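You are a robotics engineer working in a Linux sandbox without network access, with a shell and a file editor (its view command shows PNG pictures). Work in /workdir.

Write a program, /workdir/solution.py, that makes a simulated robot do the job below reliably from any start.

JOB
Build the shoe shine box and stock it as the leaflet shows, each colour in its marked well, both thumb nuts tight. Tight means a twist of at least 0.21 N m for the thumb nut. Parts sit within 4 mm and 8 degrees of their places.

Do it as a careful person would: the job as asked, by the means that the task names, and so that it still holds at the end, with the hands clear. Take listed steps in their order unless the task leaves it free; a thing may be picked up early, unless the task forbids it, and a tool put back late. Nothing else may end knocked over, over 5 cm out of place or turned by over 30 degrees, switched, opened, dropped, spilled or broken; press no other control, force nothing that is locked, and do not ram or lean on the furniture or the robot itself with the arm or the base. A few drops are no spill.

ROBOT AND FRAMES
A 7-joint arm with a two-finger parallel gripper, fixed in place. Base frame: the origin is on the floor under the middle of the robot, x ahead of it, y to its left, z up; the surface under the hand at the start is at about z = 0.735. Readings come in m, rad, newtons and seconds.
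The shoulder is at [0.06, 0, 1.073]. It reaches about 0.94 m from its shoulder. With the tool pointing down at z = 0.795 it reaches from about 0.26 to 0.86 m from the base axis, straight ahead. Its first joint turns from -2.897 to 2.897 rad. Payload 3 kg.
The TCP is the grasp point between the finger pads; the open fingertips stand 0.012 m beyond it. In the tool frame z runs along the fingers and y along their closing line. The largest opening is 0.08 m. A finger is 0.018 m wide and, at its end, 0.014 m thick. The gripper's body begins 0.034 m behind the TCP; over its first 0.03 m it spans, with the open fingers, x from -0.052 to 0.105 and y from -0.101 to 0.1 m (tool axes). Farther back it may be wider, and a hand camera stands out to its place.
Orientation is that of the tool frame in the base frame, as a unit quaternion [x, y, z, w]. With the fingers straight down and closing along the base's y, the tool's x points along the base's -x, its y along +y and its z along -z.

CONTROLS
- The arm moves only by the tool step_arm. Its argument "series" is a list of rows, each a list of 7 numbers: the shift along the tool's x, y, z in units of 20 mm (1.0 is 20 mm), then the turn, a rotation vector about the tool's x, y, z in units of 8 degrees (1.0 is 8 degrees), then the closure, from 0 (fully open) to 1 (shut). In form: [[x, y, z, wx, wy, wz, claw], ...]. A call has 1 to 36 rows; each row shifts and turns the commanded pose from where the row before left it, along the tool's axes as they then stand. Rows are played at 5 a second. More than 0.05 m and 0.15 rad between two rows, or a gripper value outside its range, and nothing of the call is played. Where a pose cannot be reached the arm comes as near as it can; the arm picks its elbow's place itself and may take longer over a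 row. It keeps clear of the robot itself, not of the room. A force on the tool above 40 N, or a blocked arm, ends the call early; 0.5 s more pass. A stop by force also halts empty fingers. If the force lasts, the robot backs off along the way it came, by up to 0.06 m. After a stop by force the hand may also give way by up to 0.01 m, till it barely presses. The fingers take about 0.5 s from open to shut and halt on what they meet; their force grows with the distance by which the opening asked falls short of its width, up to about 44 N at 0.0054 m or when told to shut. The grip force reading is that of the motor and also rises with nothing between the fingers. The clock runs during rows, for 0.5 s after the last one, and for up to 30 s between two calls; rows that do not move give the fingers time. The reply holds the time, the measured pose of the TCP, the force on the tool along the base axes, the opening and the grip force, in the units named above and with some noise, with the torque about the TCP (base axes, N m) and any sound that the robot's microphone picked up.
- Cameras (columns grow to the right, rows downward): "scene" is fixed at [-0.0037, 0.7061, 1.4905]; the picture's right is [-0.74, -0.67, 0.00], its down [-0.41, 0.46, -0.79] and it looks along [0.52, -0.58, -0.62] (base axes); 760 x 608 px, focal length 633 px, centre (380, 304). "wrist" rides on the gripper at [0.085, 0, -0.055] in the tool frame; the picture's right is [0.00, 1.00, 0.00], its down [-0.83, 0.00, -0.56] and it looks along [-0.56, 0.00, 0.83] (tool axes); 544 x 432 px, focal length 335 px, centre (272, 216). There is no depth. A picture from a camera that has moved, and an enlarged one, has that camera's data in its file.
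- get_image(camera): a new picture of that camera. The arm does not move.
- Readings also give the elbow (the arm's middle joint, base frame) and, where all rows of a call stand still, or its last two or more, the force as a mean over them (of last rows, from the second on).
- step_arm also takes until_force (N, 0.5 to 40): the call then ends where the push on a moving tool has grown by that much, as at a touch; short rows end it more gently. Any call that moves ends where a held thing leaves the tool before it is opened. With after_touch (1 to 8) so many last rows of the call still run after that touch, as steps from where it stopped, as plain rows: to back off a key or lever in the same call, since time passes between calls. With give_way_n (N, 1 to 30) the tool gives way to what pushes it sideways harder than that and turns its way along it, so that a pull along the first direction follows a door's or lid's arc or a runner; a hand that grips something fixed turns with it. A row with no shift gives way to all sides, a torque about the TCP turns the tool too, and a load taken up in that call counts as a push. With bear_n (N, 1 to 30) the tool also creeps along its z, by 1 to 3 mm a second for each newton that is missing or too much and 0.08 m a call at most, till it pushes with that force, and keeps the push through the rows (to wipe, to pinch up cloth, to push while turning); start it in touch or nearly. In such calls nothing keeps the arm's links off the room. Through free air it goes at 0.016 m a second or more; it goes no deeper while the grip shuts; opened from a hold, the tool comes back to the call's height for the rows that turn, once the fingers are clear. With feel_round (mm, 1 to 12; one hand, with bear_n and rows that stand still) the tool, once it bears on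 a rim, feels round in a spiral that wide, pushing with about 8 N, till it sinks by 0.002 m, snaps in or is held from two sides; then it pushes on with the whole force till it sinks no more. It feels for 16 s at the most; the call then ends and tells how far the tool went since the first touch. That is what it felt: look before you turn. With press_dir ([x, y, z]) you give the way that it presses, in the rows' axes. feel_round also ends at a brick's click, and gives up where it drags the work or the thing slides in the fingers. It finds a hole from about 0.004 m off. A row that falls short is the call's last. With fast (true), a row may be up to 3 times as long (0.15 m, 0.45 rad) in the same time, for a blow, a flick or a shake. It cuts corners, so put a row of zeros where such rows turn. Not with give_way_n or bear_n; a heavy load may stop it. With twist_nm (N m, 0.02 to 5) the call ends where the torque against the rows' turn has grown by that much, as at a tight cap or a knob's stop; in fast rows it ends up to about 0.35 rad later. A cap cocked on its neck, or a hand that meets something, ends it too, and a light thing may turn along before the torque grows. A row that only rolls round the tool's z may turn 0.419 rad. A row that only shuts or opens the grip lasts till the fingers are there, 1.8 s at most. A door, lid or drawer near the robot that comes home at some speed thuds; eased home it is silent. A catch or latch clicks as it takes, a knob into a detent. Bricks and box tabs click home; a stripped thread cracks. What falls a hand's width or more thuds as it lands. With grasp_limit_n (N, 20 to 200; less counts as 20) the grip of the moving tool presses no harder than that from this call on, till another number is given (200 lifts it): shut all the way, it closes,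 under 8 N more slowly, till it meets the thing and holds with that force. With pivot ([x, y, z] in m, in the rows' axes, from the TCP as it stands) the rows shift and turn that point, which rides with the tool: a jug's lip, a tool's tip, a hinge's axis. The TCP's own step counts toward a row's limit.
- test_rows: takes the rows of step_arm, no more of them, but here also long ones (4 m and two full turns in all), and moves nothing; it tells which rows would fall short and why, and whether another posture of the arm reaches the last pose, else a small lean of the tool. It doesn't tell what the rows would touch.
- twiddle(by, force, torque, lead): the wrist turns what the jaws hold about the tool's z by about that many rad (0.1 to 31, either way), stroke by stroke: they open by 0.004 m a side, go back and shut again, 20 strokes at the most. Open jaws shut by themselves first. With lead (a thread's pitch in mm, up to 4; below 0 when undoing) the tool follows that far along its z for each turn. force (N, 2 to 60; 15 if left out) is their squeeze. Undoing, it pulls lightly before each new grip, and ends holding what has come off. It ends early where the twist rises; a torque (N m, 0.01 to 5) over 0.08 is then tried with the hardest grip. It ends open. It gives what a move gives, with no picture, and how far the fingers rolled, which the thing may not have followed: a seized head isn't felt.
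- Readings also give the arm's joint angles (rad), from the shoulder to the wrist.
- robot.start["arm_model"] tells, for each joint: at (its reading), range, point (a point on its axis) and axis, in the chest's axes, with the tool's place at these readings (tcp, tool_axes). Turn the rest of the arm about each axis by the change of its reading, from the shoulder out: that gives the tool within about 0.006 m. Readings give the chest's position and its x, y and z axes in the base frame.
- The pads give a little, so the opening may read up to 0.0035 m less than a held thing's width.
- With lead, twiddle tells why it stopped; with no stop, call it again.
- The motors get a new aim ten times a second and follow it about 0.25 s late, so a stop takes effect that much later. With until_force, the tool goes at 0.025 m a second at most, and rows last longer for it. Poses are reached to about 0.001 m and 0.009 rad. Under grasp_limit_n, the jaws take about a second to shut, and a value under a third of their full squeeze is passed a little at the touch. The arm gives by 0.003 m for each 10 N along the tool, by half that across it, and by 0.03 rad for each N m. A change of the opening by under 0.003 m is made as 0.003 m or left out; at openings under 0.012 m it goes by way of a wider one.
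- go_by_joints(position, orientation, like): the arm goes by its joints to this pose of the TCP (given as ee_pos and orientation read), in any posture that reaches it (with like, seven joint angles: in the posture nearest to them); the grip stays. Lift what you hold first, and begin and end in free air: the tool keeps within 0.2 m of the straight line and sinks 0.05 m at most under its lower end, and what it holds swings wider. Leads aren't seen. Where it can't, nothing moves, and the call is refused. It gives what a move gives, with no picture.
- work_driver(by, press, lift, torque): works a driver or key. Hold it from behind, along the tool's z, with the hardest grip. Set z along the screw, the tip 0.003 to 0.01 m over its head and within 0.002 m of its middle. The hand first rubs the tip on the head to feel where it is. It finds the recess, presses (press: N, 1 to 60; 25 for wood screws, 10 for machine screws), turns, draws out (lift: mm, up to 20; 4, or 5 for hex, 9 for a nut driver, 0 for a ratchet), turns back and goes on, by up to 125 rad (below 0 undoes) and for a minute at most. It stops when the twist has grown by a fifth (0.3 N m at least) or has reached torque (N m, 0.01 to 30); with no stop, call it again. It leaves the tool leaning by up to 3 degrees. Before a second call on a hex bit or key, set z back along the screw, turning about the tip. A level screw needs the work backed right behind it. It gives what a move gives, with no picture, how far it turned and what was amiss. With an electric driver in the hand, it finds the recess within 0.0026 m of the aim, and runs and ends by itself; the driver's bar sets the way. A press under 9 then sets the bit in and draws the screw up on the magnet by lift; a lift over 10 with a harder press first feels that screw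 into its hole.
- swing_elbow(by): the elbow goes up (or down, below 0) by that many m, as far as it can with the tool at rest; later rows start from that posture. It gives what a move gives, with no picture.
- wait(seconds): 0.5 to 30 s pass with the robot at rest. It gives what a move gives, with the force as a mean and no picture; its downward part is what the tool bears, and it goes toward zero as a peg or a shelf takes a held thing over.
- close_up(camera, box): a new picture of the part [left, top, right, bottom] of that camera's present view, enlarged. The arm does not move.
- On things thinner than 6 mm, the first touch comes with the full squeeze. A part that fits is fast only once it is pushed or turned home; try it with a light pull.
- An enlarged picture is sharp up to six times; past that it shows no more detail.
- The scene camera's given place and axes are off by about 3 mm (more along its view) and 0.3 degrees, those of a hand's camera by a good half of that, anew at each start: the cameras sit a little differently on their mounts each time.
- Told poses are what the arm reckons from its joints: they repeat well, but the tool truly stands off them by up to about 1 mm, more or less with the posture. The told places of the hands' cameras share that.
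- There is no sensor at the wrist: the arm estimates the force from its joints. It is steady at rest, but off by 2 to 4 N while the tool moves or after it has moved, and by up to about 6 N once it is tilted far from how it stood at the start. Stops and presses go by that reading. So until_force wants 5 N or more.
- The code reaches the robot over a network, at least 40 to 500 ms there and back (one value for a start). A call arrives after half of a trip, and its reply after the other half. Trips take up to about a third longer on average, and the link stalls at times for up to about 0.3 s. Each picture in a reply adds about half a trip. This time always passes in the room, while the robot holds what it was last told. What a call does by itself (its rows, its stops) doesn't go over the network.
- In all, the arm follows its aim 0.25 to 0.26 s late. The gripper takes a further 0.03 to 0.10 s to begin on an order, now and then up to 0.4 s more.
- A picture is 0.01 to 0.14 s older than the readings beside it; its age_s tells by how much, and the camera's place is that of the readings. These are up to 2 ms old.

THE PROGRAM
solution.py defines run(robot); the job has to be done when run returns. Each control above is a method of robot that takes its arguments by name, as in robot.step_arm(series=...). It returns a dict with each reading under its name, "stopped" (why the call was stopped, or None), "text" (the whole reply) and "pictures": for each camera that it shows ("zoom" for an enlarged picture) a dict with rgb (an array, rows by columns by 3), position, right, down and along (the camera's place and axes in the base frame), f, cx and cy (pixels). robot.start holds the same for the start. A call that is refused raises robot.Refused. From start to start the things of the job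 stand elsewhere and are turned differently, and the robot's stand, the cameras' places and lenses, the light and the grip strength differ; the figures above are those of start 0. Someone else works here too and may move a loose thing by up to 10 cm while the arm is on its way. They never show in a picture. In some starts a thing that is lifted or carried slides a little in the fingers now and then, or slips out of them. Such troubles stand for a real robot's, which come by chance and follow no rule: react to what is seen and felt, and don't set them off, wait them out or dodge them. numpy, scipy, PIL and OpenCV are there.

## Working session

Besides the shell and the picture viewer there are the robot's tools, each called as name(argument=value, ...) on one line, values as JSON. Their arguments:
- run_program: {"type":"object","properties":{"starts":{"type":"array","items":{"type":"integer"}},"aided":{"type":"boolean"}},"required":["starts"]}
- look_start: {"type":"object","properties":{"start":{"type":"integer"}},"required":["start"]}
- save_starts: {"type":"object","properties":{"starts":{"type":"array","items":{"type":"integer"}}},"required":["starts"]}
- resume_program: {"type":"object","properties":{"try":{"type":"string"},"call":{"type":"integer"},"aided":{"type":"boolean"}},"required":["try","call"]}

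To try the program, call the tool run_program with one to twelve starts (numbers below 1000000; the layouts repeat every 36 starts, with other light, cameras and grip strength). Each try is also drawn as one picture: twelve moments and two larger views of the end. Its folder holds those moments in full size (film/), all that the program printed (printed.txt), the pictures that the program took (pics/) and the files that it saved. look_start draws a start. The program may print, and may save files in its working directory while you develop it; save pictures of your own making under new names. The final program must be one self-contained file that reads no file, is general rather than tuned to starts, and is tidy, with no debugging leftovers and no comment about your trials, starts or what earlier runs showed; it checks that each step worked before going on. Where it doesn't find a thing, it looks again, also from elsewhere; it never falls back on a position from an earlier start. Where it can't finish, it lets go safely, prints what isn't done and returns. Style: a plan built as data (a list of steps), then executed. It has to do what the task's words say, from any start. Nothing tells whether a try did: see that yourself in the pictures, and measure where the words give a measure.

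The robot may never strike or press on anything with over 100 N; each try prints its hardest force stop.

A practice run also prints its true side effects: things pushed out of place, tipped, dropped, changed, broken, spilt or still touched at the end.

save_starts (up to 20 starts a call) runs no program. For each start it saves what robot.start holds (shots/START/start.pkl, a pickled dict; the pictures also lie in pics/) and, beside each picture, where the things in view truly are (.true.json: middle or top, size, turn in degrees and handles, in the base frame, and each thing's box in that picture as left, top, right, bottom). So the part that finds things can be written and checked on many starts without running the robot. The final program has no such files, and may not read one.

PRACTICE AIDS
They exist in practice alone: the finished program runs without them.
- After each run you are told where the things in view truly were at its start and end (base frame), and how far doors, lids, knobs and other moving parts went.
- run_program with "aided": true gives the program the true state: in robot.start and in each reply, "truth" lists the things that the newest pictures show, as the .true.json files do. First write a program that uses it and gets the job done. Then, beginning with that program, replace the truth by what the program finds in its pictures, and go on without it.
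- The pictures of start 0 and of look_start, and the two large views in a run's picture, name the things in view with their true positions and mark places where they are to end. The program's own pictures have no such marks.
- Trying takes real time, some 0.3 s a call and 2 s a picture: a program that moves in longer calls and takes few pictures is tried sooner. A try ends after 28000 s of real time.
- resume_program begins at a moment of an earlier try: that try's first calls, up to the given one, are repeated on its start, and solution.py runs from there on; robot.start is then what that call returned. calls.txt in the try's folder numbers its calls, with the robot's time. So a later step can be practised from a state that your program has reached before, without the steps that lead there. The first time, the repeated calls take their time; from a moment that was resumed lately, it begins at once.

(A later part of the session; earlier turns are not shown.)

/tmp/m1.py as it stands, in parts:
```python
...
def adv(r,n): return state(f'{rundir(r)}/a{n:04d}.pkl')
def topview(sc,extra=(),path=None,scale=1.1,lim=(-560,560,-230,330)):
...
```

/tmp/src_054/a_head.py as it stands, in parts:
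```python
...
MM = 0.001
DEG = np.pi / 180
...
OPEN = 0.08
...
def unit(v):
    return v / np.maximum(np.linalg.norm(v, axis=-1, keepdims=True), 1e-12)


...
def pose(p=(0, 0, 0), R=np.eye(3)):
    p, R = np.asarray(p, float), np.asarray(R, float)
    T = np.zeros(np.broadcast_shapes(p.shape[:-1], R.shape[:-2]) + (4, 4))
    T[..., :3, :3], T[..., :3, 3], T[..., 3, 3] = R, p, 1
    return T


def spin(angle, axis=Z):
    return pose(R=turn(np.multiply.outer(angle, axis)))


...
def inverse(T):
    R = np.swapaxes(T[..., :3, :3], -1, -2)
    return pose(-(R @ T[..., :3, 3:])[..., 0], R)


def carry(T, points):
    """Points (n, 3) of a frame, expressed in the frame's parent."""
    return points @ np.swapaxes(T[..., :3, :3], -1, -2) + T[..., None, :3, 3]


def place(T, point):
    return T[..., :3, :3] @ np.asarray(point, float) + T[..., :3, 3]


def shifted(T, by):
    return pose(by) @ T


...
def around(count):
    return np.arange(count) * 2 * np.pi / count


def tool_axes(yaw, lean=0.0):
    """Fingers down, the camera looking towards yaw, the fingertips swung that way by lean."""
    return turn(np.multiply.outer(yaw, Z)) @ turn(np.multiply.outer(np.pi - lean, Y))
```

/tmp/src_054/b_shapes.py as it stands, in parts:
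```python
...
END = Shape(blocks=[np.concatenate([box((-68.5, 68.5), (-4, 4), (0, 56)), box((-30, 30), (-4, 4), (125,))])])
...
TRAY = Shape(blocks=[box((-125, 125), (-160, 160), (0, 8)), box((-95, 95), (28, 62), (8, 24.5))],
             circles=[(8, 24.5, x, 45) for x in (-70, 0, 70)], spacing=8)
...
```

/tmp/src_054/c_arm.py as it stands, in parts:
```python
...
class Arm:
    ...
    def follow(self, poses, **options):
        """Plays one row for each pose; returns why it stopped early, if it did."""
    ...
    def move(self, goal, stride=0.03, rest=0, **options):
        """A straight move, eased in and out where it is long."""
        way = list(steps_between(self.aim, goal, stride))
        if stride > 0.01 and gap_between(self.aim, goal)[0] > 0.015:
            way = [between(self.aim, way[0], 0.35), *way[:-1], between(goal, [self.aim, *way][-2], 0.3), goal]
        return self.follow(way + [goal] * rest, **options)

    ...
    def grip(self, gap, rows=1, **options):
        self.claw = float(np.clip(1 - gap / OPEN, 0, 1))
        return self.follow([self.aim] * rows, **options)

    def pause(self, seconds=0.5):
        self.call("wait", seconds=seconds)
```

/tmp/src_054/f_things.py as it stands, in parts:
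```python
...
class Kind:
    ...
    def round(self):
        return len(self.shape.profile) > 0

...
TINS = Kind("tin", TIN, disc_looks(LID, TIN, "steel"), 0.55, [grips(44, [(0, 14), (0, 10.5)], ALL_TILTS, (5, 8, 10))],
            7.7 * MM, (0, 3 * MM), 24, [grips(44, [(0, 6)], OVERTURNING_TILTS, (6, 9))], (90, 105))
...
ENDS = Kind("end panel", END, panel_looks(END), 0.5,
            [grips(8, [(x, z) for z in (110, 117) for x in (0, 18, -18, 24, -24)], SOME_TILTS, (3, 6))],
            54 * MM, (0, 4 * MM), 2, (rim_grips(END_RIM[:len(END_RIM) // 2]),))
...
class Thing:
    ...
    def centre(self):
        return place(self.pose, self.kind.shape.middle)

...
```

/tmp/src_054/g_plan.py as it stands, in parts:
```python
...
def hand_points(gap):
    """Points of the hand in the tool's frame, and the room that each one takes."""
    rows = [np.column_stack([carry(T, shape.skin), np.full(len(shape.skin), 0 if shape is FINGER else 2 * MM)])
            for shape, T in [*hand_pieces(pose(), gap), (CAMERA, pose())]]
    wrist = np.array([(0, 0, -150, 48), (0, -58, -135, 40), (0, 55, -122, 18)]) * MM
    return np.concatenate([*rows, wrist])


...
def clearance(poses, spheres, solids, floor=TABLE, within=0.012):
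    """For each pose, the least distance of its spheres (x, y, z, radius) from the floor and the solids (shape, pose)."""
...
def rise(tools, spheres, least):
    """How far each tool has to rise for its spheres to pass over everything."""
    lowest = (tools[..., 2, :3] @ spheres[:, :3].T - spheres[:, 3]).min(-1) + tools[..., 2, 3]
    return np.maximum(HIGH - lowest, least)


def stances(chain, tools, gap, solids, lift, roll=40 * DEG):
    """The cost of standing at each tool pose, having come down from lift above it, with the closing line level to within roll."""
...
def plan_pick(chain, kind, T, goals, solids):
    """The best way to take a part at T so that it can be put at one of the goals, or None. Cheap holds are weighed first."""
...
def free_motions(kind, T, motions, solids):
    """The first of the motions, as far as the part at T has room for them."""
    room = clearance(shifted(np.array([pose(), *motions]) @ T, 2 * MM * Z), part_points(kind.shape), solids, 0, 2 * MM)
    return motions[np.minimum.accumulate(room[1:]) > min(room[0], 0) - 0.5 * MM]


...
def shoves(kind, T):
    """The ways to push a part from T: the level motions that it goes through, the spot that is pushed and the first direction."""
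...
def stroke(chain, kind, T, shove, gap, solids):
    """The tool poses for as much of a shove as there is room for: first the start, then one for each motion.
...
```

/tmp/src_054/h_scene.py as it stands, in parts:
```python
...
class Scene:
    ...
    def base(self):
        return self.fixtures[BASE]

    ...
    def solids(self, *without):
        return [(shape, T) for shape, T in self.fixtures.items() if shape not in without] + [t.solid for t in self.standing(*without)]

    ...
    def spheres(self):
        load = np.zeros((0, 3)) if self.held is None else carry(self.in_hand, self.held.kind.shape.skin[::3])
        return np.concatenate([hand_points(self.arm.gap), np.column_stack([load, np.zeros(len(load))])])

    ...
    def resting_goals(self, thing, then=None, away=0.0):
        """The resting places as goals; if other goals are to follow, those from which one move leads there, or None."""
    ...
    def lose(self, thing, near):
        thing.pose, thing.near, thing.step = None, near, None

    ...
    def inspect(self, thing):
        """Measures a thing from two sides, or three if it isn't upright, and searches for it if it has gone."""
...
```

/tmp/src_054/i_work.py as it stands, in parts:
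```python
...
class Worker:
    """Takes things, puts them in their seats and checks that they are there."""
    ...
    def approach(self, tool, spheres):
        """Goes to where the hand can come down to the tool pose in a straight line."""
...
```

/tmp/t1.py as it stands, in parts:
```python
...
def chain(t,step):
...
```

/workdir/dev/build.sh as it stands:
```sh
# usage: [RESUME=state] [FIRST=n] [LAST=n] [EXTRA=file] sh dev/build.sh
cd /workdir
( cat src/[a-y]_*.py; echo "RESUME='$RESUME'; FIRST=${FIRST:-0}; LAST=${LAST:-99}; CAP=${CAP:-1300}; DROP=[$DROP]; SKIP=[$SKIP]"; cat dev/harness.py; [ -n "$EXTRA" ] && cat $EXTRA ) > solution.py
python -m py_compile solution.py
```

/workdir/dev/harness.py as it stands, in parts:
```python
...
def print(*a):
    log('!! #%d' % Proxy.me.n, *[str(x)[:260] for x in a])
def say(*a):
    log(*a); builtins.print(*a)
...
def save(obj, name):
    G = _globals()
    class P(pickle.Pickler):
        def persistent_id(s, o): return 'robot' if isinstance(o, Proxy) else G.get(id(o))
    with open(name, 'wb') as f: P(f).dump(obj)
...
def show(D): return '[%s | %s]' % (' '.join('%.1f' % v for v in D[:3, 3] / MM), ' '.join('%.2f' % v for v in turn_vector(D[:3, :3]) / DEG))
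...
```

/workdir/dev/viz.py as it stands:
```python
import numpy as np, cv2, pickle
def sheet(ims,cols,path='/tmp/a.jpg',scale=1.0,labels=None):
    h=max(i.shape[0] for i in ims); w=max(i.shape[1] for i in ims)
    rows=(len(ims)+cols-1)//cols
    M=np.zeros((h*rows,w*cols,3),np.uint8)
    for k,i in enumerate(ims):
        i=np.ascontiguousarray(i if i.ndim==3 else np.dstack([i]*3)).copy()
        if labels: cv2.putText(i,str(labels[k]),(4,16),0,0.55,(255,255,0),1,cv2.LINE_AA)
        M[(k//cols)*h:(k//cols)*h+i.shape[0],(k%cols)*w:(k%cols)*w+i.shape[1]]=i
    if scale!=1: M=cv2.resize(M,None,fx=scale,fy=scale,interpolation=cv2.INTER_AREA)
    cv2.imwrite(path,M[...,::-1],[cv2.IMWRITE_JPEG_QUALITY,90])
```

View /tmp/a.jpg

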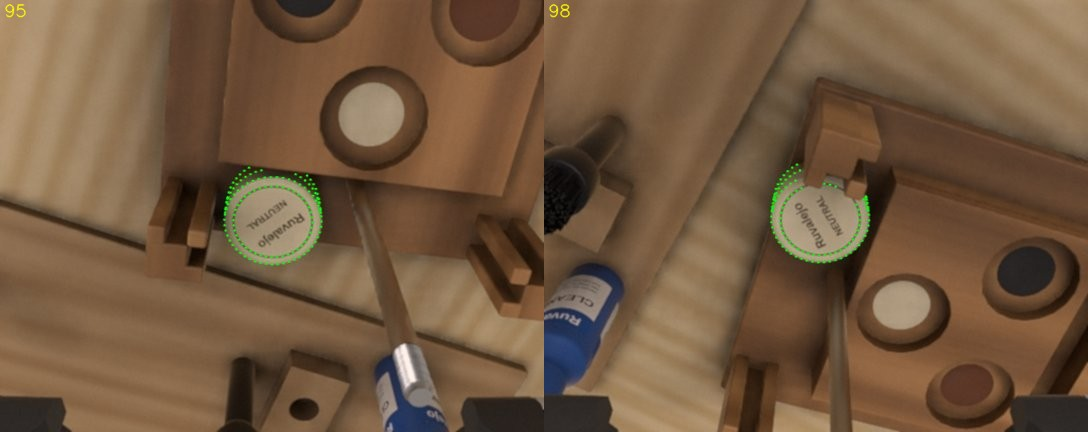

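```bash
cd /workdir; ls -t /tmp/*.py | head -40; grep -il -E 'taper|wedge|slant|drag' /tmp/*.py dev/*.py; cat /tmp/x3.py; sed -n 120,200p dev/harness.py; ls runs | sed 's/_.*//' | uniq -c | tail -22 | tr '\n' ' '
```

```text
/tmp/x3a.py
/tmp/q2.py
/tmp/e2.py
/tmp/x4.py
/tmp/x3.py
/tmp/e1.py
/tmp/s2.py
/tmp/x2.py
/tmp/s3.py
/tmp/x1.py
/tmp/d9.py
/tmp/e.py
/tmp/q1.py
/tmp/s1.py
/tmp/n6.py
/tmp/n5.py
/tmp/m2.py
/tmp/n4.py
/tmp/n3.py
/tmp/n2.py
/tmp/n1.py
/tmp/m6.py
/tmp/m5.py
/tmp/m4.py
/tmp/m3.py
/tmp/m1.py
/tmp/l2.py
/tmp/l1.py
/tmp/d8.py
/tmp/d7.py
/tmp/d6.py
/tmp/d5.py
/tmp/d3.py
/tmp/d4.py
/tmp/d2.py
/tmp/d1.py
/tmp/x_drop.py
/tmp/t1.py
/tmp/x_ins.py
/tmp/rk.py
ATTEMPTS = 40
_put = Worker.put
_count = [0]
def _drop(s, step):
    sc, arm = s.scene, s.arm
    if _count[0] >= TRIALS: raise SystemExit
    rng = np.random.default_rng(SEED + _count[0]); _count[0] += 1; _fails[0] = 0
    t = sc.held
    side = rng.choice(SIDES_)
    slot = sc.fixtures[RACK] @ pose(np.array([79 * rng.choice([-1, 1]), 58, -10]) * MM)
    others = [o for o in sc.standing() if o.kind is ENDS and np.linalg.norm(o.pose[:3, 3] - slot[:3, 3]) < 0.06]
    if others: slot = sc.fixtures[RACK] @ pose(place(inverse(sc.fixtures[RACK]), slot[:3, 3]) * (-1, 1, 1))
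    goal = slot @ pose(np.array([rng.uniform(-15, 15), rng.uniform(-12, 12) + OFF, rng.uniform(45, 80)]) * MM) @ spin(rng.uniform(-20, 20) * DEG) @ spin(side * rng.uniform(12, 25) * DEG, X)
    tools = goal @ spin(around(2)) @ inverse(sc.in_hand)
    tool = tools[arm.chain.postures(tools)[1].argmax()]
    sc.rise(); s.approach(tool, sc.spheres()); arm.move(tool, rest=2)
    arm.claw = 0.0; sc.held = None; sc.lose(t, place(goal, END.middle)); t.guesses = []
    arm.follow([arm.aim] * 3 + [shifted(arm.aim, 0.02 * k * Z) for k in range(1, 5)]); arm.pause(1.5)
    tr = arm.robot.get_image(camera='wrist').get('truth') or []
    log('!! #%d STAGED DROP %d' % (N(), _count[0]), [((place(inverse(sc.fixtures[RACK]), x['centre']) / MM).round().tolist(), x.get('tilt')) for x in tr if 'green' in x['name']])
    s.wanted = t
    raise Trouble('dropped')
Worker.put = _drop
_fails = [0]
def _again(s, step):
    _fails[0] += 1
    if _fails[0] > 4: raise SystemExit
    t = getattr(s, 'wanted', None)
    if t is None: return Worker.fit_in(s, step)
    if s.scene.held: s.set_down()
    s.fetch(t, step)
    log('!! #%d RECOVERED' % N())
    s.put(step)
STEP13.action = _again
Worker.undone = lambda self, plan: [STEP13]
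        rng = np.random.default_rng(int(abs(arm.q[0]) * 1e5))
        stops = [arm.q, *route(arm.chain, arm.q, q, s.spheres(), s.solids(), s.floor)]
        way = arm.chain.forward(np.concatenate([np.linspace(a, b, 6)[1:] for a, b in zip(stops, stops[1:])]))[0]
        way = [T for a, b in zip([arm.aim, *way], way) for T in steps_between(a, b, 0.035)]
        k = rng.integers(0, len(way)); way = (way + [way[-1]] * 4)[:k + 5]
        arm.follow(way[:max(0, k - 6)]); rows = []
        for i in range(max(0, k - 6), len(way)):
            step = inverse(arm.aim) @ way[i]; arm.aim = way[i]
            rows.append([*(step[:3, 3] / 0.02).tolist(), *(turn_vector(step[:3, :3]) / (8 * DEG)).tolist(), 1.0 if i < k else max(0, 1 - (s.grips.width + 0.008) / OPEN)])
        arm.call('step_arm', series=rows); arm.grip(0, rows=3)
        log('!! #%d FORCED DROP of %s at %s' % (N(), s.held, (place(inverse(s.base), way[k][:3, 3]) / MM).round()))
    _travel(s, q)
Scene.travel = travel
def _attempt(s, step):
    if PLAN.index(step) >= LAST: raise SystemExit
    save(s, 's%04d.pkl' % N())
    if Proxy.me.start.get('truth') is not None and PLAN.index(step): s.arm.robot.get_image(camera='scene')
    Proxy.me.step = PLAN.index(step)
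    log('STEP %d %s %s call %d cpu %.0f' % (PLAN.index(step), s.scene.marks.get(step, ''), step.name, N(), time.process_time()))
wrap(Worker, 'attempt', None, _attempt)
def run(robot):
    robot = Proxy(robot, 0)
    if RESUME:
        global FIRST, LAST, SKIP
        options = []
        for spec in RESUME.split():
            run_, start_, n_, *rest = spec.split(':'); path = '/workdir/runs/%s_start%s/s%04d.pkl' % (run_, start_, int(n_))
            w = restore(path, robot); options.append((np.abs(w.arm.q - robot.start['joint angles']).max(), int(n_), rest, w))
        off, robot.n, rest, worker = min(options, key=lambda o: o[0]); log('resumed', off)
        if rest: FIRST, LAST = map(int, rest[:2])
    else:
        worker = Worker(Scene(Arm(robot), [Thing(k, p) for k, ps in STOCK.items() for p in ps]))
    robot.scene = worker.scene
    plan = [s for i, s in enumerate(PLAN) if i == 0 or (i >= FIRST and i not in SKIP)]
    try: worker.carry_out(plan)
    except SystemExit: pass
    except Exception: log(traceback.format_exc()); builtins.print('CRASH')
    save(worker, 's%04d.pkl' % N())
    say('left', [PLAN.index(s) for s in worker.undone(plan) if PLAN.index(s) < LAST], 'calls', N(), 'cpu %.0f' % time.process_time())
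      1 034       1 035       1 036       1 037       1 038       1 039       1 040       1 041      12 042      12 043       1 044       1 045       1 046       1 047       1 048       1 049      12 050       1 051       1 052       1 053       1 054      12 055 
```

```bash
cd /workdir; cat > /tmp/x5.py <<'EOF'
def truth_of(arm, name):
    tr = arm.robot.get_image(camera='scene').get('truth') or []
    return [(x['centre'], x.get('tilt'), x.get('yaw'), (place(inverse(arm.tool), x['centre']) / MM).round(1).tolist()) for x in tr if name in x['name'] and np.linalg.norm(np.subtract(x['centre'], arm.tool[:3, 3])) < 0.25]
def _flat(s, step):
    sc, arm = s.scene, s.arm
    t = sc.held
    spots = sc.fixtures[TRAY] @ pose(np.array([0, -60, 8 + 12]) * MM) @ spin(around(8)) @ spin(35 * DEG, X)
    tools = spots @ inverse(sc.in_hand)
    c = stances(arm.chain, tools, 0.03, sc.solids(), 0.1, 60 * DEG)
    tool = tools[c.argmin()]
    sc.rise(); s.approach(tool, sc.spheres()); arm.move(tool, rest=2)
    arm.claw = 0.0; sc.held = None; sc.lose(t, place(spots[c.argmin()], END.middle)); t.guesses = []
    arm.follow([arm.aim] * 3 + [arm.aim @ pose(-0.02 * k * Z) for k in range(1, 5)]); arm.pause(1.5); sc.rise(); arm.pause()
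    say('STAGED', c.min(), truth_of(arm, 'green'))
    sc.inspect(t)
    say(show(t.pose))
    raise SystemExit
Worker.put = _flat
Worker.undone = lambda self, plan: [STEP13]
EOF
RESUME="050:125:471:13:15" EXTRA=/tmp/x5.py sh dev/build.sh
```

```text
(no output)
```

resume_program(try="050_start125", call=471, aided=true)

```text
start 125: the program ran to its end; ended at 925 s after 45 calls; force stops 0; side effects: none; picture: runs/056_start125/film.png
truly, at the start (base frame, m): shine box base middle [0.47, 0.252, 0.818], turned -50.0 degrees; green end panel middle [0.089, 0.485, 0.805], turned 50.0 degrees; red side panel middle [0.26, 0.443, 0.769], turned 50.0 degrees; green end panel middle [0.191, 0.605, 0.805], turned 50.0 degrees; red side panel middle [0.295, 0.414, 0.769], turned 50.0 degrees; yellow divider middle [0.23, 0.469, 0.769], turned 50.0 degrees; foot rest middle [0.184, 0.507, 0.762], turned 50.0 degrees; black polish tin middle [0.487, -0.01, 0.75], turned 16.0 degrees; black dauber middle [0.681, 0.036, 0.787], turned 39.0 degrees; brown polish tin middle [0.755, -0.096, 0.753], turned 58.0 degrees; brown dauber middle [0.553, 0.026, 0.787], turned -122.0 degrees; cream polish tin middle [0.772, 0.096, 0.753], turned 145.0 degrees; cream dauber middle [0.851, 0.028, 0.787], turned -174.0 degrees; blue bottle middle [0.623, 0.076, 0.789], turned -168.0 degrees; white bottle middle [0.631, -0.047, 0.789], turned -20.0 degrees; thumb nut middle [0.819, -0.025, 0.751], turned 80.0 degrees
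truly, at the end (base frame, m): shine box base middle [0.47, 0.252, 0.818], turned -50.0 degrees; green end panel middle [0.664, -0.075, 0.755], turned 2.0 degrees; red side panel middle [0.415, 0.206, 0.775], turned -50.0 degrees; green end panel middle [0.191, 0.605, 0.805], turned 50.0 degrees; red side panel middle [0.525, 0.299, 0.775], turned 130.0 degrees; yellow divider middle [0.47, 0.252, 0.775], turned 40.0 degrees; foot rest middle [0.184, 0.507, 0.762], turned 50.0 degrees; black polish tin middle [0.467, 0.201, 0.773], turned -48.0 degrees; black dauber middle [0.413, 0.254, 0.793], turned 109.0 degrees; brown polish tin middle [0.522, 0.246, 0.773], turned 128.0 degrees; brown dauber middle [0.446, 0.282, 0.793], turned 8.0 degrees; cream polish tin middle [0.527, 0.184, 0.773], turned 169.0 degrees; cream dauber middle [0.479, 0.308, 0.793], turned 46.0 degrees; blue bottle middle [0.387, 0.298, 0.795], turned 127.0 degrees; white bottle middle [0.439, 0.341, 0.795], turned -10.0 degrees; thumb nut middle [0.819, -0.025, 0.751], turned 80.0 degrees
STAGED 0.213009294246292 [([0.664, -0.075, 0.755], 82, 2.0, [-1.8, -46.2, 229.1])]
[661.4 -12.7 747.0 | 82.09 1.73 1.75]
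left [13] calls 516 cpu 6
```

```bash
cd /workdir; ls runs/056_start125 | head -30; ls runs/056_start125/film; python - <<'EOF'
from PIL import Image
import glob
fs=sorted(glob.glob('/workdir/runs/056_start125/film/*'))
im=Image.open(fs[-1]); print(fs[-1], im.size); im.convert('RGB').save('/tmp/a.jpg')
EOF
```

```text
a0478.pkl
calls.txt
film
film.png
log.txt
p0475.pkl
p0478.pkl
p0482.pkl
p0484.pkl
p0501.pkl
p0504.pkl
p0507.pkl
p0510.pkl
p0513.pkl
p0516.pkl
pics
printed.txt
s0471.pkl
s0516.pkl
solution.py
v0475_r.jpg
v0478_r.jpg
v0482_r.jpg
v0484_r.jpg
v0513_r.jpg
v0516_r.jpg
00_845s.png
01_845s.png
02_846s.png
03_846s.png
04_846s.png
05_892s.png
06_892s.png
07_896s.png
08_896s.png
09_896s.png
10_925s.png
11_925s.png
/workdir/runs/056_start125/film/11_925s.png (640, 400)
```

View /tmp/a.jpg

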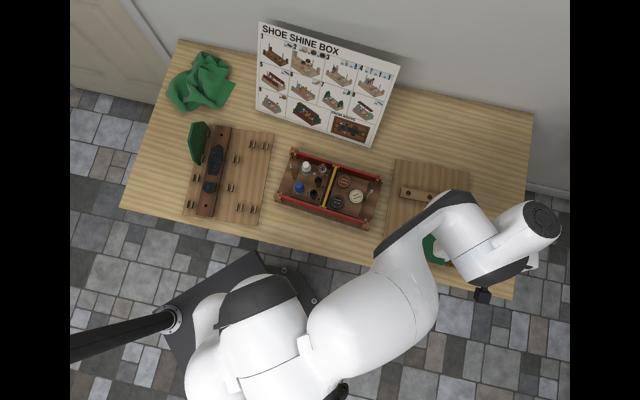

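```bash
cd /workdir; cat > /tmp/x5.py <<'EOF'
def truth_of(arm, name):
    tr = arm.robot.get_image(camera='scene').get('truth') or []
    return [(x['centre'], x.get('tilt'), x.get('yaw'), (place(inverse(arm.tool), x['centre']) / MM).round(1).tolist()) for x in tr if name in x['name'] and np.linalg.norm(np.subtract(x['centre'], arm.tool[:3, 3])) < 0.3]
def _flat(s, step):
    sc, arm = s.scene, s.arm
    t = sc.held
    spots = sc.fixtures[TRAY] @ pose(np.array([0, -70, 8 + 12]) * MM) @ spin(np.array([0.5, 1.5]) * np.pi) @ pose(0.05 * Y) @ spin(35 * DEG, X)
    spots = (spots[:, None] @ spin(around(2))).reshape(-1, 4, 4)
    tools = spots @ inverse(sc.in_hand)
    c = stances(arm.chain, tools, 0.03, sc.solids(), 0.1, 60 * DEG)
    tool = tools[c.argmin()]
    sc.rise(); s.approach(tool, sc.spheres()); arm.move(tool, rest=2)
    arm.claw = 0.0; sc.held = None; sc.lose(t, place(spots[c.argmin()], END.middle)); t.guesses = []
    arm.follow([arm.aim] * 3 + [arm.aim @ pose(-0.02 * k * Z) for k in range(1, 5)]); arm.pause(1.5); sc.rise(); arm.pause()
    say('STAGED', c.min(), truth_of(arm, 'green'))
    sc.inspect(t)
    say(show(t.pose))
    raise SystemExit
Worker.put = _flat
Worker.undone = lambda self, plan: [STEP13]
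EOF
RESUME="050:125:471:13:15" EXTRA=/tmp/x5.py sh dev/build.sh
```

```text
(no output)
```

resume_program(try="050_start125", call=471, aided=true)

```text
start 125: the program ran to its end; ended at 929 s after 47 calls; force stops 0; side effects: none; picture: runs/057_start125/film.png
truly, at the start (base frame, m): shine box base middle [0.47, 0.252, 0.818], turned -50.0 degrees; green end panel middle [0.089, 0.485, 0.805], turned 50.0 degrees; red side panel middle [0.26, 0.443, 0.769], turned 50.0 degrees; green end panel middle [0.191, 0.605, 0.805], turned 50.0 degrees; red side panel middle [0.295, 0.414, 0.769], turned 50.0 degrees; yellow divider middle [0.23, 0.469, 0.769], turned 50.0 degrees; foot rest middle [0.184, 0.507, 0.762], turned 50.0 degrees; black polish tin middle [0.487, -0.01, 0.75], turned 16.0 degrees; black dauber middle [0.681, 0.036, 0.787], turned 39.0 degrees; brown polish tin middle [0.755, -0.096, 0.753], turned 58.0 degrees; brown dauber middle [0.553, 0.026, 0.787], turned -122.0 degrees; cream polish tin middle [0.772, 0.096, 0.753], turned 145.0 degrees; cream dauber middle [0.851, 0.028, 0.787], turned -174.0 degrees; blue bottle middle [0.623, 0.076, 0.789], turned -168.0 degrees; white bottle middle [0.631, -0.047, 0.789], turned -20.0 degrees; thumb nut middle [0.819, -0.025, 0.751], turned 80.0 degrees
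truly, at the end (base frame, m): shine box base middle [0.47, 0.252, 0.818], turned -50.0 degrees; green end panel middle [0.649, -0.019, 0.747], turned 46.0 degrees; red side panel middle [0.415, 0.206, 0.775], turned -50.0 degrees; green end panel middle [0.191, 0.605, 0.805], turned 50.0 degrees; red side panel middle [0.525, 0.299, 0.775], turned 130.0 degrees; yellow divider middle [0.47, 0.252, 0.775], turned 40.0 degrees; foot rest middle [0.184, 0.507, 0.762], turned 50.0 degrees; black polish tin middle [0.467, 0.201, 0.773], turned -48.0 degrees; black dauber middle [0.413, 0.254, 0.793], turned 109.0 degrees; brown polish tin middle [0.522, 0.246, 0.773], turned 128.0 degrees; brown dauber middle [0.446, 0.282, 0.793], turned 8.0 degrees; cream polish tin middle [0.527, 0.184, 0.773], turned 169.0 degrees; cream dauber middle [0.479, 0.308, 0.793], turned 46.0 degrees; blue bottle middle [0.387, 0.298, 0.795], turned 127.0 degrees; white bottle middle [0.439, 0.341, 0.795], turned -10.0 degrees; thumb nut middle [0.819, -0.025, 0.751], turned 80.0 degrees
STAGED 0.23422729956384924 [([0.649, -0.019, 0.747], 90, 46.0, [-2.8, 53.2, 234.5])]
[694.6 -62.1 746.9 | 42.74 -99.52 -100.04]
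left [13] calls 518 cpu 7
```

```bash
cd /workdir; cat > /tmp/x6.py <<'EOF'
def truth_of(arm, name):
    tr = arm.robot.get_image(camera='scene').get('truth') or []
    tr = [x for x in tr if name in x['name'] and np.linalg.norm(np.subtract(x['centre'], arm.tool[:3, 3])) < 0.3] or [x for x in arm.robot.get_image(camera='wrist').get('truth') or [] if name in x['name']]
    return [(x['centre'][2], x.get('tilt'), (place(inverse(arm.tool), x['centre']) / MM).round(1).tolist()) for x in tr][:1]
def _taper(s, step):
    sc, arm = s.scene, s.arm
    t = [t for t in sc.things if t.kind is ENDS and abs(t.pose[2, 2]) < 0.5][0]
    for lean, zs in TESTS:
        sc.inspect(t)
        T = t.pose @ spin(np.pi * (t.pose[2, 1] < 0))   # +y up
        face = T @ pose(zs * MM * Z) @ spin(-np.pi / 2, X)  # z up, y = -panel z
        tools = []
        for flip in (1, -1):
            a = flip * lean * DEG
            h = 12 * np.cos(a) + 9 * abs(np.sin(a)) - 2.8
            tools.append(face @ spin(flip * np.pi / 2) @ pose(h * MM * Z, tool_axes(0.0, a)))
        tools = np.array(tools)
        c = stances(arm.chain, tools, OPEN, sc.solids(), 0.1)
        if not np.isfinite(c.min()): say(lean, 'no', c, clearance(tools, hand_points(OPEN), sc.solids())); continue
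        tool = tools[c.argmin()]
        arm.grip(OPEN); s.approach(tool, hand_points(OPEN))
        arm.move(shifted(tool, 0.03 * Z), rest=2); arm.move(tool, stride=0.004, rest=1, until_force=9)
        say('lean', lean, 'z', tool[:3, 2], 'before', truth_of(arm, 'green'))
        arm.grip(0, rows=3); say(' gap %.1f' % (arm.gap / MM), truth_of(arm, 'green'))
        for h in (0.02, 0.05, 0.06):
            st = arm.move(shifted(arm.aim, h * Z), stride=0.005); arm.pause(1); say(' up gap %.1f' % (arm.gap / MM), truth_of(arm, 'green'))
            if arm.gap < 0.05: break
        else:
            arm.move(shifted(tool, 0.002 * Z), stride=0.005, until_force=8)
        arm.grip(OPEN, rows=3); sc.rise()
    raise SystemExit
STEP13.action = _taper
Worker.undone = lambda self, plan: [STEP13]
EOF
(echo "TESTS=[(0,122.5),(25,121)]"; cat /tmp/x6.py) > /tmp/x6a.py; RESUME="057:125:518:13:15" EXTRA=/tmp/x6a.py sh dev/build.sh
```

```text
(no output)
```

resume_program(try="057_start125", call=518, aided=true)

```text
start 125: the program ran to its end; ended at 1007 s after 45 calls; force stops 0; side effects: none; picture: runs/058_start125/film.png
truly, at the start (base frame, m): shine box base middle [0.47, 0.252, 0.818], turned -50.0 degrees; green end panel middle [0.089, 0.485, 0.805], turned 50.0 degrees; red side panel middle [0.26, 0.443, 0.769], turned 50.0 degrees; green end panel middle [0.191, 0.605, 0.805], turned 50.0 degrees; red side panel middle [0.295, 0.414, 0.769], turned 50.0 degrees; yellow divider middle [0.23, 0.469, 0.769], turned 50.0 degrees; foot rest middle [0.184, 0.507, 0.762], turned 50.0 degrees; black polish tin middle [0.487, -0.01, 0.75], turned 16.0 degrees; black dauber middle [0.681, 0.036, 0.787], turned 39.0 degrees; brown polish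 tin middle [0.755, -0.096, 0.753], turned 58.0 degrees; brown dauber middle [0.553, 0.026, 0.787], turned -122.0 degrees; cream polish tin middle [0.772, 0.096, 0.753], turned 145.0 degrees; cream dauber middle [0.851, 0.028, 0.787], turned -174.0 degrees; blue bottle middle [0.623, 0.076, 0.789], turned -168.0 degrees; white bottle middle [0.631, -0.047, 0.789], turned -20.0 degrees; thumb nut middle [0.819, -0.025, 0.751], turned 80.0 degrees
truly, at the end (base frame, m): shine box base middle [0.47, 0.252, 0.818], turned -50.0 degrees; green end panel middle [0.675, -0.051, 0.747], turned 54.0 degrees; red side panel middle [0.415, 0.206, 0.775], turned -50.0 degrees; green end panel middle [0.191, 0.605, 0.805], turned 50.0 degrees; red side panel middle [0.525, 0.299, 0.775], turned 130.0 degrees; yellow divider middle [0.47, 0.252, 0.775], turned 40.0 degrees; foot rest middle [0.184, 0.507, 0.762], turned 50.0 degrees; black polish tin middle [0.467, 0.201, 0.773], turned -48.0 degrees; black dauber middle [0.413, 0.254, 0.793], turned 109.0 degrees; brown polish tin middle [0.522, 0.246, 0.773], turned 128.0 degrees; brown dauber middle [0.446, 0.282, 0.793], turned 8.0 degrees; cream polish tin middle [0.527, 0.184, 0.773], turned 169.0 degrees; cream dauber middle [0.479, 0.308, 0.793], turned 46.0 degrees; blue bottle middle [0.387, 0.298, 0.795], turned 127.0 degrees; white bottle middle [0.439, 0.341, 0.795], turned -10.0 degrees; thumb nut middle [0.819, -0.025, 0.751], turned 80.0 degrees
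lean 0 z [-0.  0. -1.] before [(0.747, 90, [59.7, 0.1, 10.3])]
 gap 0.0 [(0.747, 90, [88.8, 0.3, 10.2])]
 up gap 0.0 [(0.747, 90, [88.8, 0.4, 30.6])]
lean 25 z [ 0.3  -0.29 -0.91] before [(0.747, 90, [47.8, 0.7, 35.6])]
 gap 0.0 [(0.747, 90, [57.8, 6.7, 42.9])]
 up gap 0.0 [(0.747, 90, [50.4, 6.3, 59.1])]
left [13] calls 563 cpu 6
```

```bash
cd /workdir; python - <<'EOF'
s=open('/tmp/x6.py').read()
s=s.replace("""        arm.grip(0, rows=3); say(' gap %.1f' % (arm.gap / MM), truth_of(arm, 'green'))
""","""        for g in (76.5, 73, 69.5, 66):
            arm.grip(g * MM, rows=2); say(' asked', g, 'gap %.1f' % (arm.gap / MM), arm.reply['grip_force'], truth_of(arm, 'green'))
""")
open('/tmp/x6b.py','w').write("TESTS=[(0,123.5)]\n"+s)
EOF
RESUME="057:125:518:13:15" EXTRA=/tmp/x6b.py sh dev/build.sh
```

```text
(no output)
```

resume_program(try="057_start125", call=518, aided=true)

```text
start 125: the program ran to its end; ended at 990 s after 36 calls; force stops 0; side effects: none; picture: runs/059_start125/film.png
truly, at the start (base frame, m): shine box base middle [0.47, 0.252, 0.818], turned -50.0 degrees; green end panel middle [0.089, 0.485, 0.805], turned 50.0 degrees; red side panel middle [0.26, 0.443, 0.769], turned 50.0 degrees; green end panel middle [0.191, 0.605, 0.805], turned 50.0 degrees; red side panel middle [0.295, 0.414, 0.769], turned 50.0 degrees; yellow divider middle [0.23, 0.469, 0.769], turned 50.0 degrees; foot rest middle [0.184, 0.507, 0.762], turned 50.0 degrees; black polish tin middle [0.487, -0.01, 0.75], turned 16.0 degrees; black dauber middle [0.681, 0.036, 0.787], turned 39.0 degrees; brown polish tin middle [0.755, -0.096, 0.753], turned 58.0 degrees; brown dauber middle [0.553, 0.026, 0.787], turned -122.0 degrees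; cream polish tin middle [0.772, 0.096, 0.753], turned 145.0 degrees; cream dauber middle [0.851, 0.028, 0.787], turned -174.0 degrees; blue bottle middle [0.623, 0.076, 0.789], turned -168.0 degrees; white bottle middle [0.631, -0.047, 0.789], turned -20.0 degrees; thumb nut middle [0.819, -0.025, 0.751], turned 80.0 degrees
truly, at the end (base frame, m): shine box base middle [0.47, 0.252, 0.818], turned -50.0 degrees; green end panel middle [0.656, -0.023, 0.747], turned 48.0 degrees; red side panel middle [0.415, 0.206, 0.775], turned -50.0 degrees; green end panel middle [0.191, 0.605, 0.805], turned 50.0 degrees; red side panel middle [0.525, 0.299, 0.775], turned 130.0 degrees; yellow divider middle [0.47, 0.252, 0.775], turned 40.0 degrees; foot rest middle [0.184, 0.507, 0.762], turned 50.0 degrees; black polish tin middle [0.467, 0.201, 0.773], turned -48.0 degrees; black dauber middle [0.413, 0.254, 0.793], turned 109.0 degrees; brown polish tin middle [0.522, 0.246, 0.773], turned 128.0 degrees; brown dauber middle [0.446, 0.282, 0.793], turned 8.0 degrees; cream polish tin middle [0.527, 0.184, 0.773], turned 169.0 degrees; cream dauber middle [0.479, 0.308, 0.793], turned 46.0 degrees; blue bottle middle [0.387, 0.298, 0.795], turned 127.0 degrees; white bottle middle [0.439, 0.341, 0.795], turned -10.0 degrees; thumb nut middle [0.819, -0.025, 0.751], turned 80.0 degrees
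lean 0 z [-0.  0. -1.] before [(0.747, 90, [61.2, 0.7, 10.0])]
 asked 76.5 gap 77.0 0.0 [(0.747, 90, [61.2, 0.7, 10.0])]
 asked 73 gap 72.9 0.1 [(0.747, 90, [61.3, 0.7, 10.0])]
 asked 69.5 gap 69.9 0.2 [(0.747, 90, [69.1, -1.2, 10.1])]
 asked 66 gap 65.9 0.1 [(0.747, 90, [69.1, -1.2, 10.1])]
 up gap 65.9 [(0.747, 90, [69.3, -1.4, 30.0])]
 up gap 65.9 [(0.747, 90, [69.3, -1.2, 79.4])]
 up gap 65.9 [(0.747, 90, [69.6, -0.7, 139.4])]
left [13] calls 554 cpu 4
```

```bash
cd /workdir; cat > /tmp/x7.py <<'EOF'
def truth_of(arm, name):
    tr = arm.robot.get_image(camera='wrist').get('truth') or []
    tr = sorted([x for x in tr if name in x['name']], key=lambda x: np.linalg.norm(np.subtract(x['centre'], arm.tool[:3, 3])))
    return [(x['centre'], x.get('tilt'), x.get('yaw'), (place(inverse(arm.tool), x['centre']) / MM).round(1).tolist()) for x in tr][:1]
def _drag(s, step):
    sc, arm = s.scene, s.arm
    for kind, name, lean, press in TESTS:
        t = [t for t in sc.things if t.kind is kind and (kind is not ENDS or abs(t.pose[2, 2]) < 0.5) and t.step is None][0]
        sc.inspect(t)
        top = carry(t.pose, kind.shape.corners)[:, 2].max()
        a = lean * DEG
        tools = pose(np.append(t.centre[:2], top + (12 * np.cos(a) + 9 * np.sin(a) + 3) * MM), tool_axes(around(8), a))
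        c = stances(arm.chain, tools, 0, sc.solids(), 0.1)
        tool = tools[c.argmin()]
        arm.grip(0); s.approach(tool, hand_points(0))
        arm.move(shifted(tool, 0.01 * Z), rest=2); st = arm.move(shifted(tool, -0.008 * Z), stride=MM, rest=1, until_force=6)
        say(name, 'lean', lean, 'touch', bool(st), (arm.tool[2, 3] - tool[2, 3]) / MM, arm.force, truth_of(arm, name))
        arm.move(shifted(arm.aim, -press * MM * Z), rest=2)
        say(' pressed', arm.force)
        way = -unit((t.centre - arm.chain.shoulder) * (1, 1, 0))
        for k in (1, -1):
            st = arm.move(shifted(arm.aim, k * 0.02 * way), stride=0.002, rest=2)
            say(' moved', st, arm.force, truth_of(arm, name))
        arm.move(shifted(arm.aim, 0.02 * Z), stride=0.004, rest=1); sc.rise(); arm.grip(0.06)
    raise SystemExit
STEP13.action = _drag
Worker.undone = lambda self, plan: [STEP13]
EOF
(echo "TESTS=[(ENDS,'green',0,0.5),(ENDS,'green',25,0.5),(NUTS,'nut',0,0.5)]"; cat /tmp/x7.py) > /tmp/x7a.py; RESUME="057:125:518:13:15" EXTRA=/tmp/x7a.py sh dev/build.sh
```

```text
(no output)
```

resume_program(try="057_start125", call=518, aided=true)

```text
start 125: the program ran to its end; ended at 1058 s after 67 calls; force stops 0; side effects: none; picture: runs/060_start125/film.png
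truly, at the start (base frame, m): shine box base middle [0.47, 0.252, 0.818], turned -50.0 degrees; green end panel middle [0.089, 0.485, 0.805], turned 50.0 degrees; red side panel middle [0.26, 0.443, 0.769], turned 50.0 degrees; green end panel middle [0.191, 0.605, 0.805], turned 50.0 degrees; red side panel middle [0.295, 0.414, 0.769], turned 50.0 degrees; yellow divider middle [0.23, 0.469, 0.769], turned 50.0 degrees; foot rest middle [0.184, 0.507, 0.762], turned 50.0 degrees; black polish tin middle [0.487, -0.01, 0.75], turned 16.0 degrees; black dauber middle [0.681, 0.036, 0.787], turned 39.0 degrees; brown polish tin middle [0.755, -0.096, 0.753], turned 58.0 degrees; brown dauber middle [0.553, 0.026, 0.787], turned -122.0 degrees; cream polish tin middle [0.772, 0.096, 0.753], turned 145.0 degrees; cream dauber middle [0.851, 0.028, 0.787], turned -174.0 degrees; blue bottle middle [0.623, 0.076, 0.789], turned -168.0 degrees; white bottle middle [0.631, -0.047, 0.789], turned -20.0 degrees; thumb nut middle [0.819, -0.025, 0.751], turned 80.0 degrees
truly, at the end (base frame, m): shine box base middle [0.47, 0.252, 0.818], turned -50.0 degrees; green end panel middle [0.64, -0.018, 0.747], turned 47.0 degrees; red side panel middle [0.415, 0.206, 0.775], turned -50.0 degrees; green end panel middle [0.191, 0.605, 0.805], turned 50.0 degrees; red side panel middle [0.525, 0.299, 0.775], turned 130.0 degrees; yellow divider middle [0.47, 0.252, 0.775], turned 40.0 degrees; foot rest middle [0.184, 0.507, 0.762], turned 50.0 degrees; black polish tin middle [0.467, 0.201, 0.773], turned -48.0 degrees; black dauber middle [0.413, 0.254, 0.793], turned 109.0 degrees; brown polish tin middle [0.522, 0.246, 0.773], turned 128.0 degrees; brown dauber middle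 [0.446, 0.282, 0.793], turned 8.0 degrees; cream polish tin middle [0.527, 0.184, 0.773], turned 169.0 degrees; cream dauber middle [0.479, 0.308, 0.793], turned 46.0 degrees; blue bottle middle [0.387, 0.298, 0.795], turned 127.0 degrees; white bottle middle [0.439, 0.341, 0.795], turned -10.0 degrees; thumb nut middle [0.822, -0.025, 0.751], turned 80.0 degrees
green lean 0 touch False -3.6224412547072316 [-0.9  0.   4.8] [([0.649, -0.019, 0.747], 90, 46.0, [0.8, -0.2, 16.2])]
 pressed [-1.95  0.02  7.12]
 moved None [ 2.33 -1.29  5.29] [([0.635, -0.018, 0.747], 90, 46.0, [-2.9, 3.4, 16.1])]
 moved None [-4.88  0.38  8.72] [([0.642, -0.019, 0.747], 90, 46.0, [4.8, -4.7, 16.1])]
green lean 25 touch True -3.724401159338364 [-0.6  0.2  0.6] [([0.642, -0.019, 0.747], 90, 46.0, [7.9, 0.4, 17.2])]
 pressed [-0.78  0.12  2.93]
 moved None [2.33 0.14 0.61] [([0.638, -0.018, 0.747], 90, 47.0, [-2.5, 10.8, 21.9])]
 moved None [ 0.39 -0.48 -0.78] [([0.639, -0.018, 0.747], 90, 47.0, [9.7, -2.4, 16.2])]
nut lean 0 touch True -3.2589034735046596 [ 0.9  0.1 -0.5] [([0.819, -0.025, 0.751], 0, 80.0, [1.1, -0.2, 20.1])]
 pressed [0.55 0.24 1.02]
 moved None [ 4.49 -1.14  0.86] [([0.818, -0.025, 0.751], 0, 80.0, [-17.1, -1.3, 20.0])]
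 moved None [-0.61 -0.59  2.16] [([0.822, -0.025, 0.751], 0, 80.0, [-2.1, -0.5, 20.1])]
left [13] calls 585 cpu 7
```

```bash
cd /workdir; cat /tmp/m1.py; cat /tmp/q2.py; cat dev/lib.py | head -40
```

```text
import sys; sys.path.insert(0,'/workdir/dev')
from lib import *
def adv(r,n): return state(f'{rundir(r)}/a{n:04d}.pkl')
def topview(sc,extra=(),path=None,scale=1.1,lim=(-560,560,-230,330)):
    W,H=int((lim[1]-lim[0])*scale),int((lim[3]-lim[2])*scale); im=np.full((H,W,3),235,np.uint8)
    px=lambda p:np.column_stack([(p[:,0]/MM-lim[0])*scale,(lim[3]-p[:,1]/MM)*scale]).astype(np.int32)
    B=inverse(sc.base)
    items=[(s,T,(150,120,80)) for s,T in sc.fixtures.items()]+[(*t.solid,dict(black=(0,0,0),brown=(130,60,20),cream=(200,190,130),blue=(0,0,255),white=(130,130,130),red=(255,0,0),yellow=(210,180,0),green=(0,150,0))[t.paint]) for t in sc.standing()]+list(extra)
    for s,T,c in items:
        for planes,(lo,hi) in zip(s.planes,s.bounds):
            P=s.corners[(np.abs((s.corners@planes[:,:3].T+planes[:,3]).max(1))<1e-5)]
            cv2.polylines(im,[cv2.convexHull(px(carry(B@T,P)))],True,c,1,cv2.LINE_AA)
    return im
def hand(T,gap,c=(255,0,255)): return [(s,U,c) for s,U in [*hand_pieces(T,gap),(CAMERA,T)]]
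if __name__=='__main__':
  for n in (232,261):
    w=adv('033_78',n); sc=w.scene; t=[t for t in sc.things if t.kind is BOTTLES and t.paint=='white'][0]
    step=[s for s in PLAN if s.kind is BOTTLES and sc.marks[s]=='white'][0]
    print(show(inverse(sc.base)@t.pose),place(inverse(sc.base),w.arm.chain.shoulder))
    for k,g in enumerate(sc.stages(t,step.goals(sc))):
        t0=time.time(); m=plan_pick(w.arm.chain,t.kind,t.pose,g,sc.solids(t))
        print(k,len(g.poses),m and round(m.cost,1),'%.0fs'%(time.time()-t0),[((place(inverse(sc.base),place(T,BOTTLE.middle))/MM).round()[:2].tolist(),(inverse(sc.base)@T)[:3,2].round(1).tolist()) for T in g.poses[::8]] if k in(1,) else '')
  sheet([topview(sc)],1)
import sys; sys.path.insert(0,'/tmp')
from m1 import *
for r,n in (('050_117',605),('051_125',517),('051_125',544)):
  w=adv(r,n); sc=w.scene; t=[t for t in sc.things if t.kind is ENDS and t.pose[2,2]<0.7][0]
  t0=time.time(); g=sc.resting_goals(t); print(len(g.poses))
  p=plan_scoop(w.arm.chain,t.kind,t.pose,g,sc.solids(t)); print(time.time()-t0)
  if p:
    print(show(inverse(p.end)@p.track[-1])); 
    for T in p.track[::3]: print(show(inverse(t.pose)@T), T[2,:3])
    sheet([topview(sc,hand(p.track[0],OPEN)+[(END,p.end,(0,255,255))],scale=2,lim=(-700,-100,-300,200))],1)
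import sys,pickle,glob,time,os
sys.path.insert(0,'/workdir/dev')
from viz import *
for _f in sorted(glob.glob('/workdir/src/[a-y]_*.py')): exec(compile(open(_f).read(),_f,'exec'))
np.set_printoptions(precision=3,suppress=True,linewidth=170)
def logs():
    return {int(f.split('start')[1].split('/')[0]):f for f in sorted(glob.glob('/workdir/runs/01[0-3]*/log.pkl'))}
def load(k):
    L=pickle.load(open(logs()[k],'rb')); V=[]
    for p in L:
        v=View(p,p['T'],p['gap'],inverse(p['T'])@camera_pose(p)); v.tag=p['tag']; V.append(v)
    truth=[]
    for p in L:
        for t in p['truth'] or []:
            if not any(t['name']==u['name'] and np.allclose(t['centre'],u['centre'],atol=.004) for u in truth): truth.append(t)
    return V,truth
def draw(view,things,blockers=(),scale=1):
    im=cv2.resize(view.rgb,None,fx=scale,fy=scale,interpolation=cv2.INTER_CUBIC)
    for shape,T in things:
        p=carry(T,shape.edges(place(inverse(T),view.eye))[0]); p=p[view.shows(p,blockers)]
        for u in (view.project(p)+.5)*scale-.5: cv2.circle(im,(int(u[0]*16),int(u[1]*16)),12,(0,255,0),-1,cv2.LINE_AA,4)
    return im
def ortho_img(view,T,xs,ys,z=0):
    P=np.stack(np.broadcast_arrays(xs[None,:],ys[:,None],z),-1)
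    px=view.project(carry(T,P.reshape(-1,3)).reshape(P.shape))
    return sample(view.rgb,px)*view.frames(px)[...,None].astype(np.uint8)
def calibrated(k):
    V,truth=load(k)
    b=[t for t in truth if t['name']=='shine box base'][0]
    B=flat(*b['centre'][:2],b['yaw']*DEG)
    C=[v for v in V if v.tag[-1]!='z']
    f,m=calibrate(B,C,[])
    for v in V:
        if v not in C: v.pose=v.pose@m
    return V,truth,f,m
def crop(v,c,things=(),r=0.055,n=200):
    u=v.project(c); h=r*v.f/np.linalg.norm(c-v.eye); s=n/(2*h)
    im=cv2.warpAffine(v.rgb,np.array([[s,0,n/2-s*u[0]],[0,s,n/2-s*u[1]]]),(n,n),flags=cv2.INTER_CUBIC)
    for S,T in things:
        p=carry(T,S.edges(place(inverse(T),v.eye))[0])
```

```bash
cd /workdir; export OMP_NUM_THREADS=1 OPENBLAS_NUM_THREADS=1; cat > /tmp/w1.py <<'EOF'
import sys; sys.path.insert(0,'/tmp')
from m1 import *
import lib
w=adv('055_151',98); sc=w.scene; t=[t for t in sc.things if t.kind is TINS and t.paint=='cream'][0]
ch=w.arm.chain; solids=sc.solids(t); B=inverse(sc.base)
print(place(B,ch.shoulder)/MM)
for shove in shoves(t.kind,t.pose):
    t0=time.time()
    n=len(free_motions(t.kind,t.pose,shove[0],solids))
    print((B[:3,:3]@shove[2]).round(2), n, [len(stroke(ch,t.kind,t.pose,shove,g,solids)) for g in (0,OPEN)], '%.1f'%(time.time()-t0))
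g=sc.resting_goals(t)
for d in ((0,0),(10,0),(16,0),(24,0),(32,0),(10,10),(16,16),(24,24)):
    T=shifted(t.pose,sc.base[:3,:3]@np.array([*d,0])*MM); t0=time.time()
    m=plan_pick(ch,t.kind,T,g,solids); print(d,m and (round(m.cost,1),show(B@m.tool)),'%.1f'%(time.time()-t0))
sheet([topview(sc,scale=2.5,lim=(0,400,-200,150))],1)
EOF
python /tmp/w1.py
```

```text
[-173.946 -533.36   337.693]
[ 0.23  0.97 -0.  ] 9 [0, 0] 0.2
[-0.53  0.85 -0.  ] 1 [0, 0] 0.2
[-0.97  0.23 -0.  ] 0 [0, 0] 0.0
[-0.85 -0.53 -0.  ] 0 [0, 0] 0.0
[-0.23 -0.97  0.  ] 0 [0, 0] 0.0
[ 0.53 -0.85  0.  ] 0 [0, 0] 0.0
[ 0.97 -0.23  0.  ] 10 [0, 0] 0.2
[0.85 0.53 0.  ] 10 [0, 0] 0.2
(0, 0) None 3.6
(10, 0) None 3.2
(16, 0) None 3.2
(24, 0) None 2.9
(32, 0) (np.float64(3.0), '[172.6 -36.4 33.4 | -80.02 151.14 6.98]') 1.9
(10, 10) None 3.4
(16, 16) (np.float64(7.4), '[157.9 -21.3 38.3 | -91.06 -145.16 -7.96]') 3.4
(24, 24) (np.float64(4.6), '[166.8 -11.4 38.3 | 16.00 -169.29 1.42]') 2.8
```

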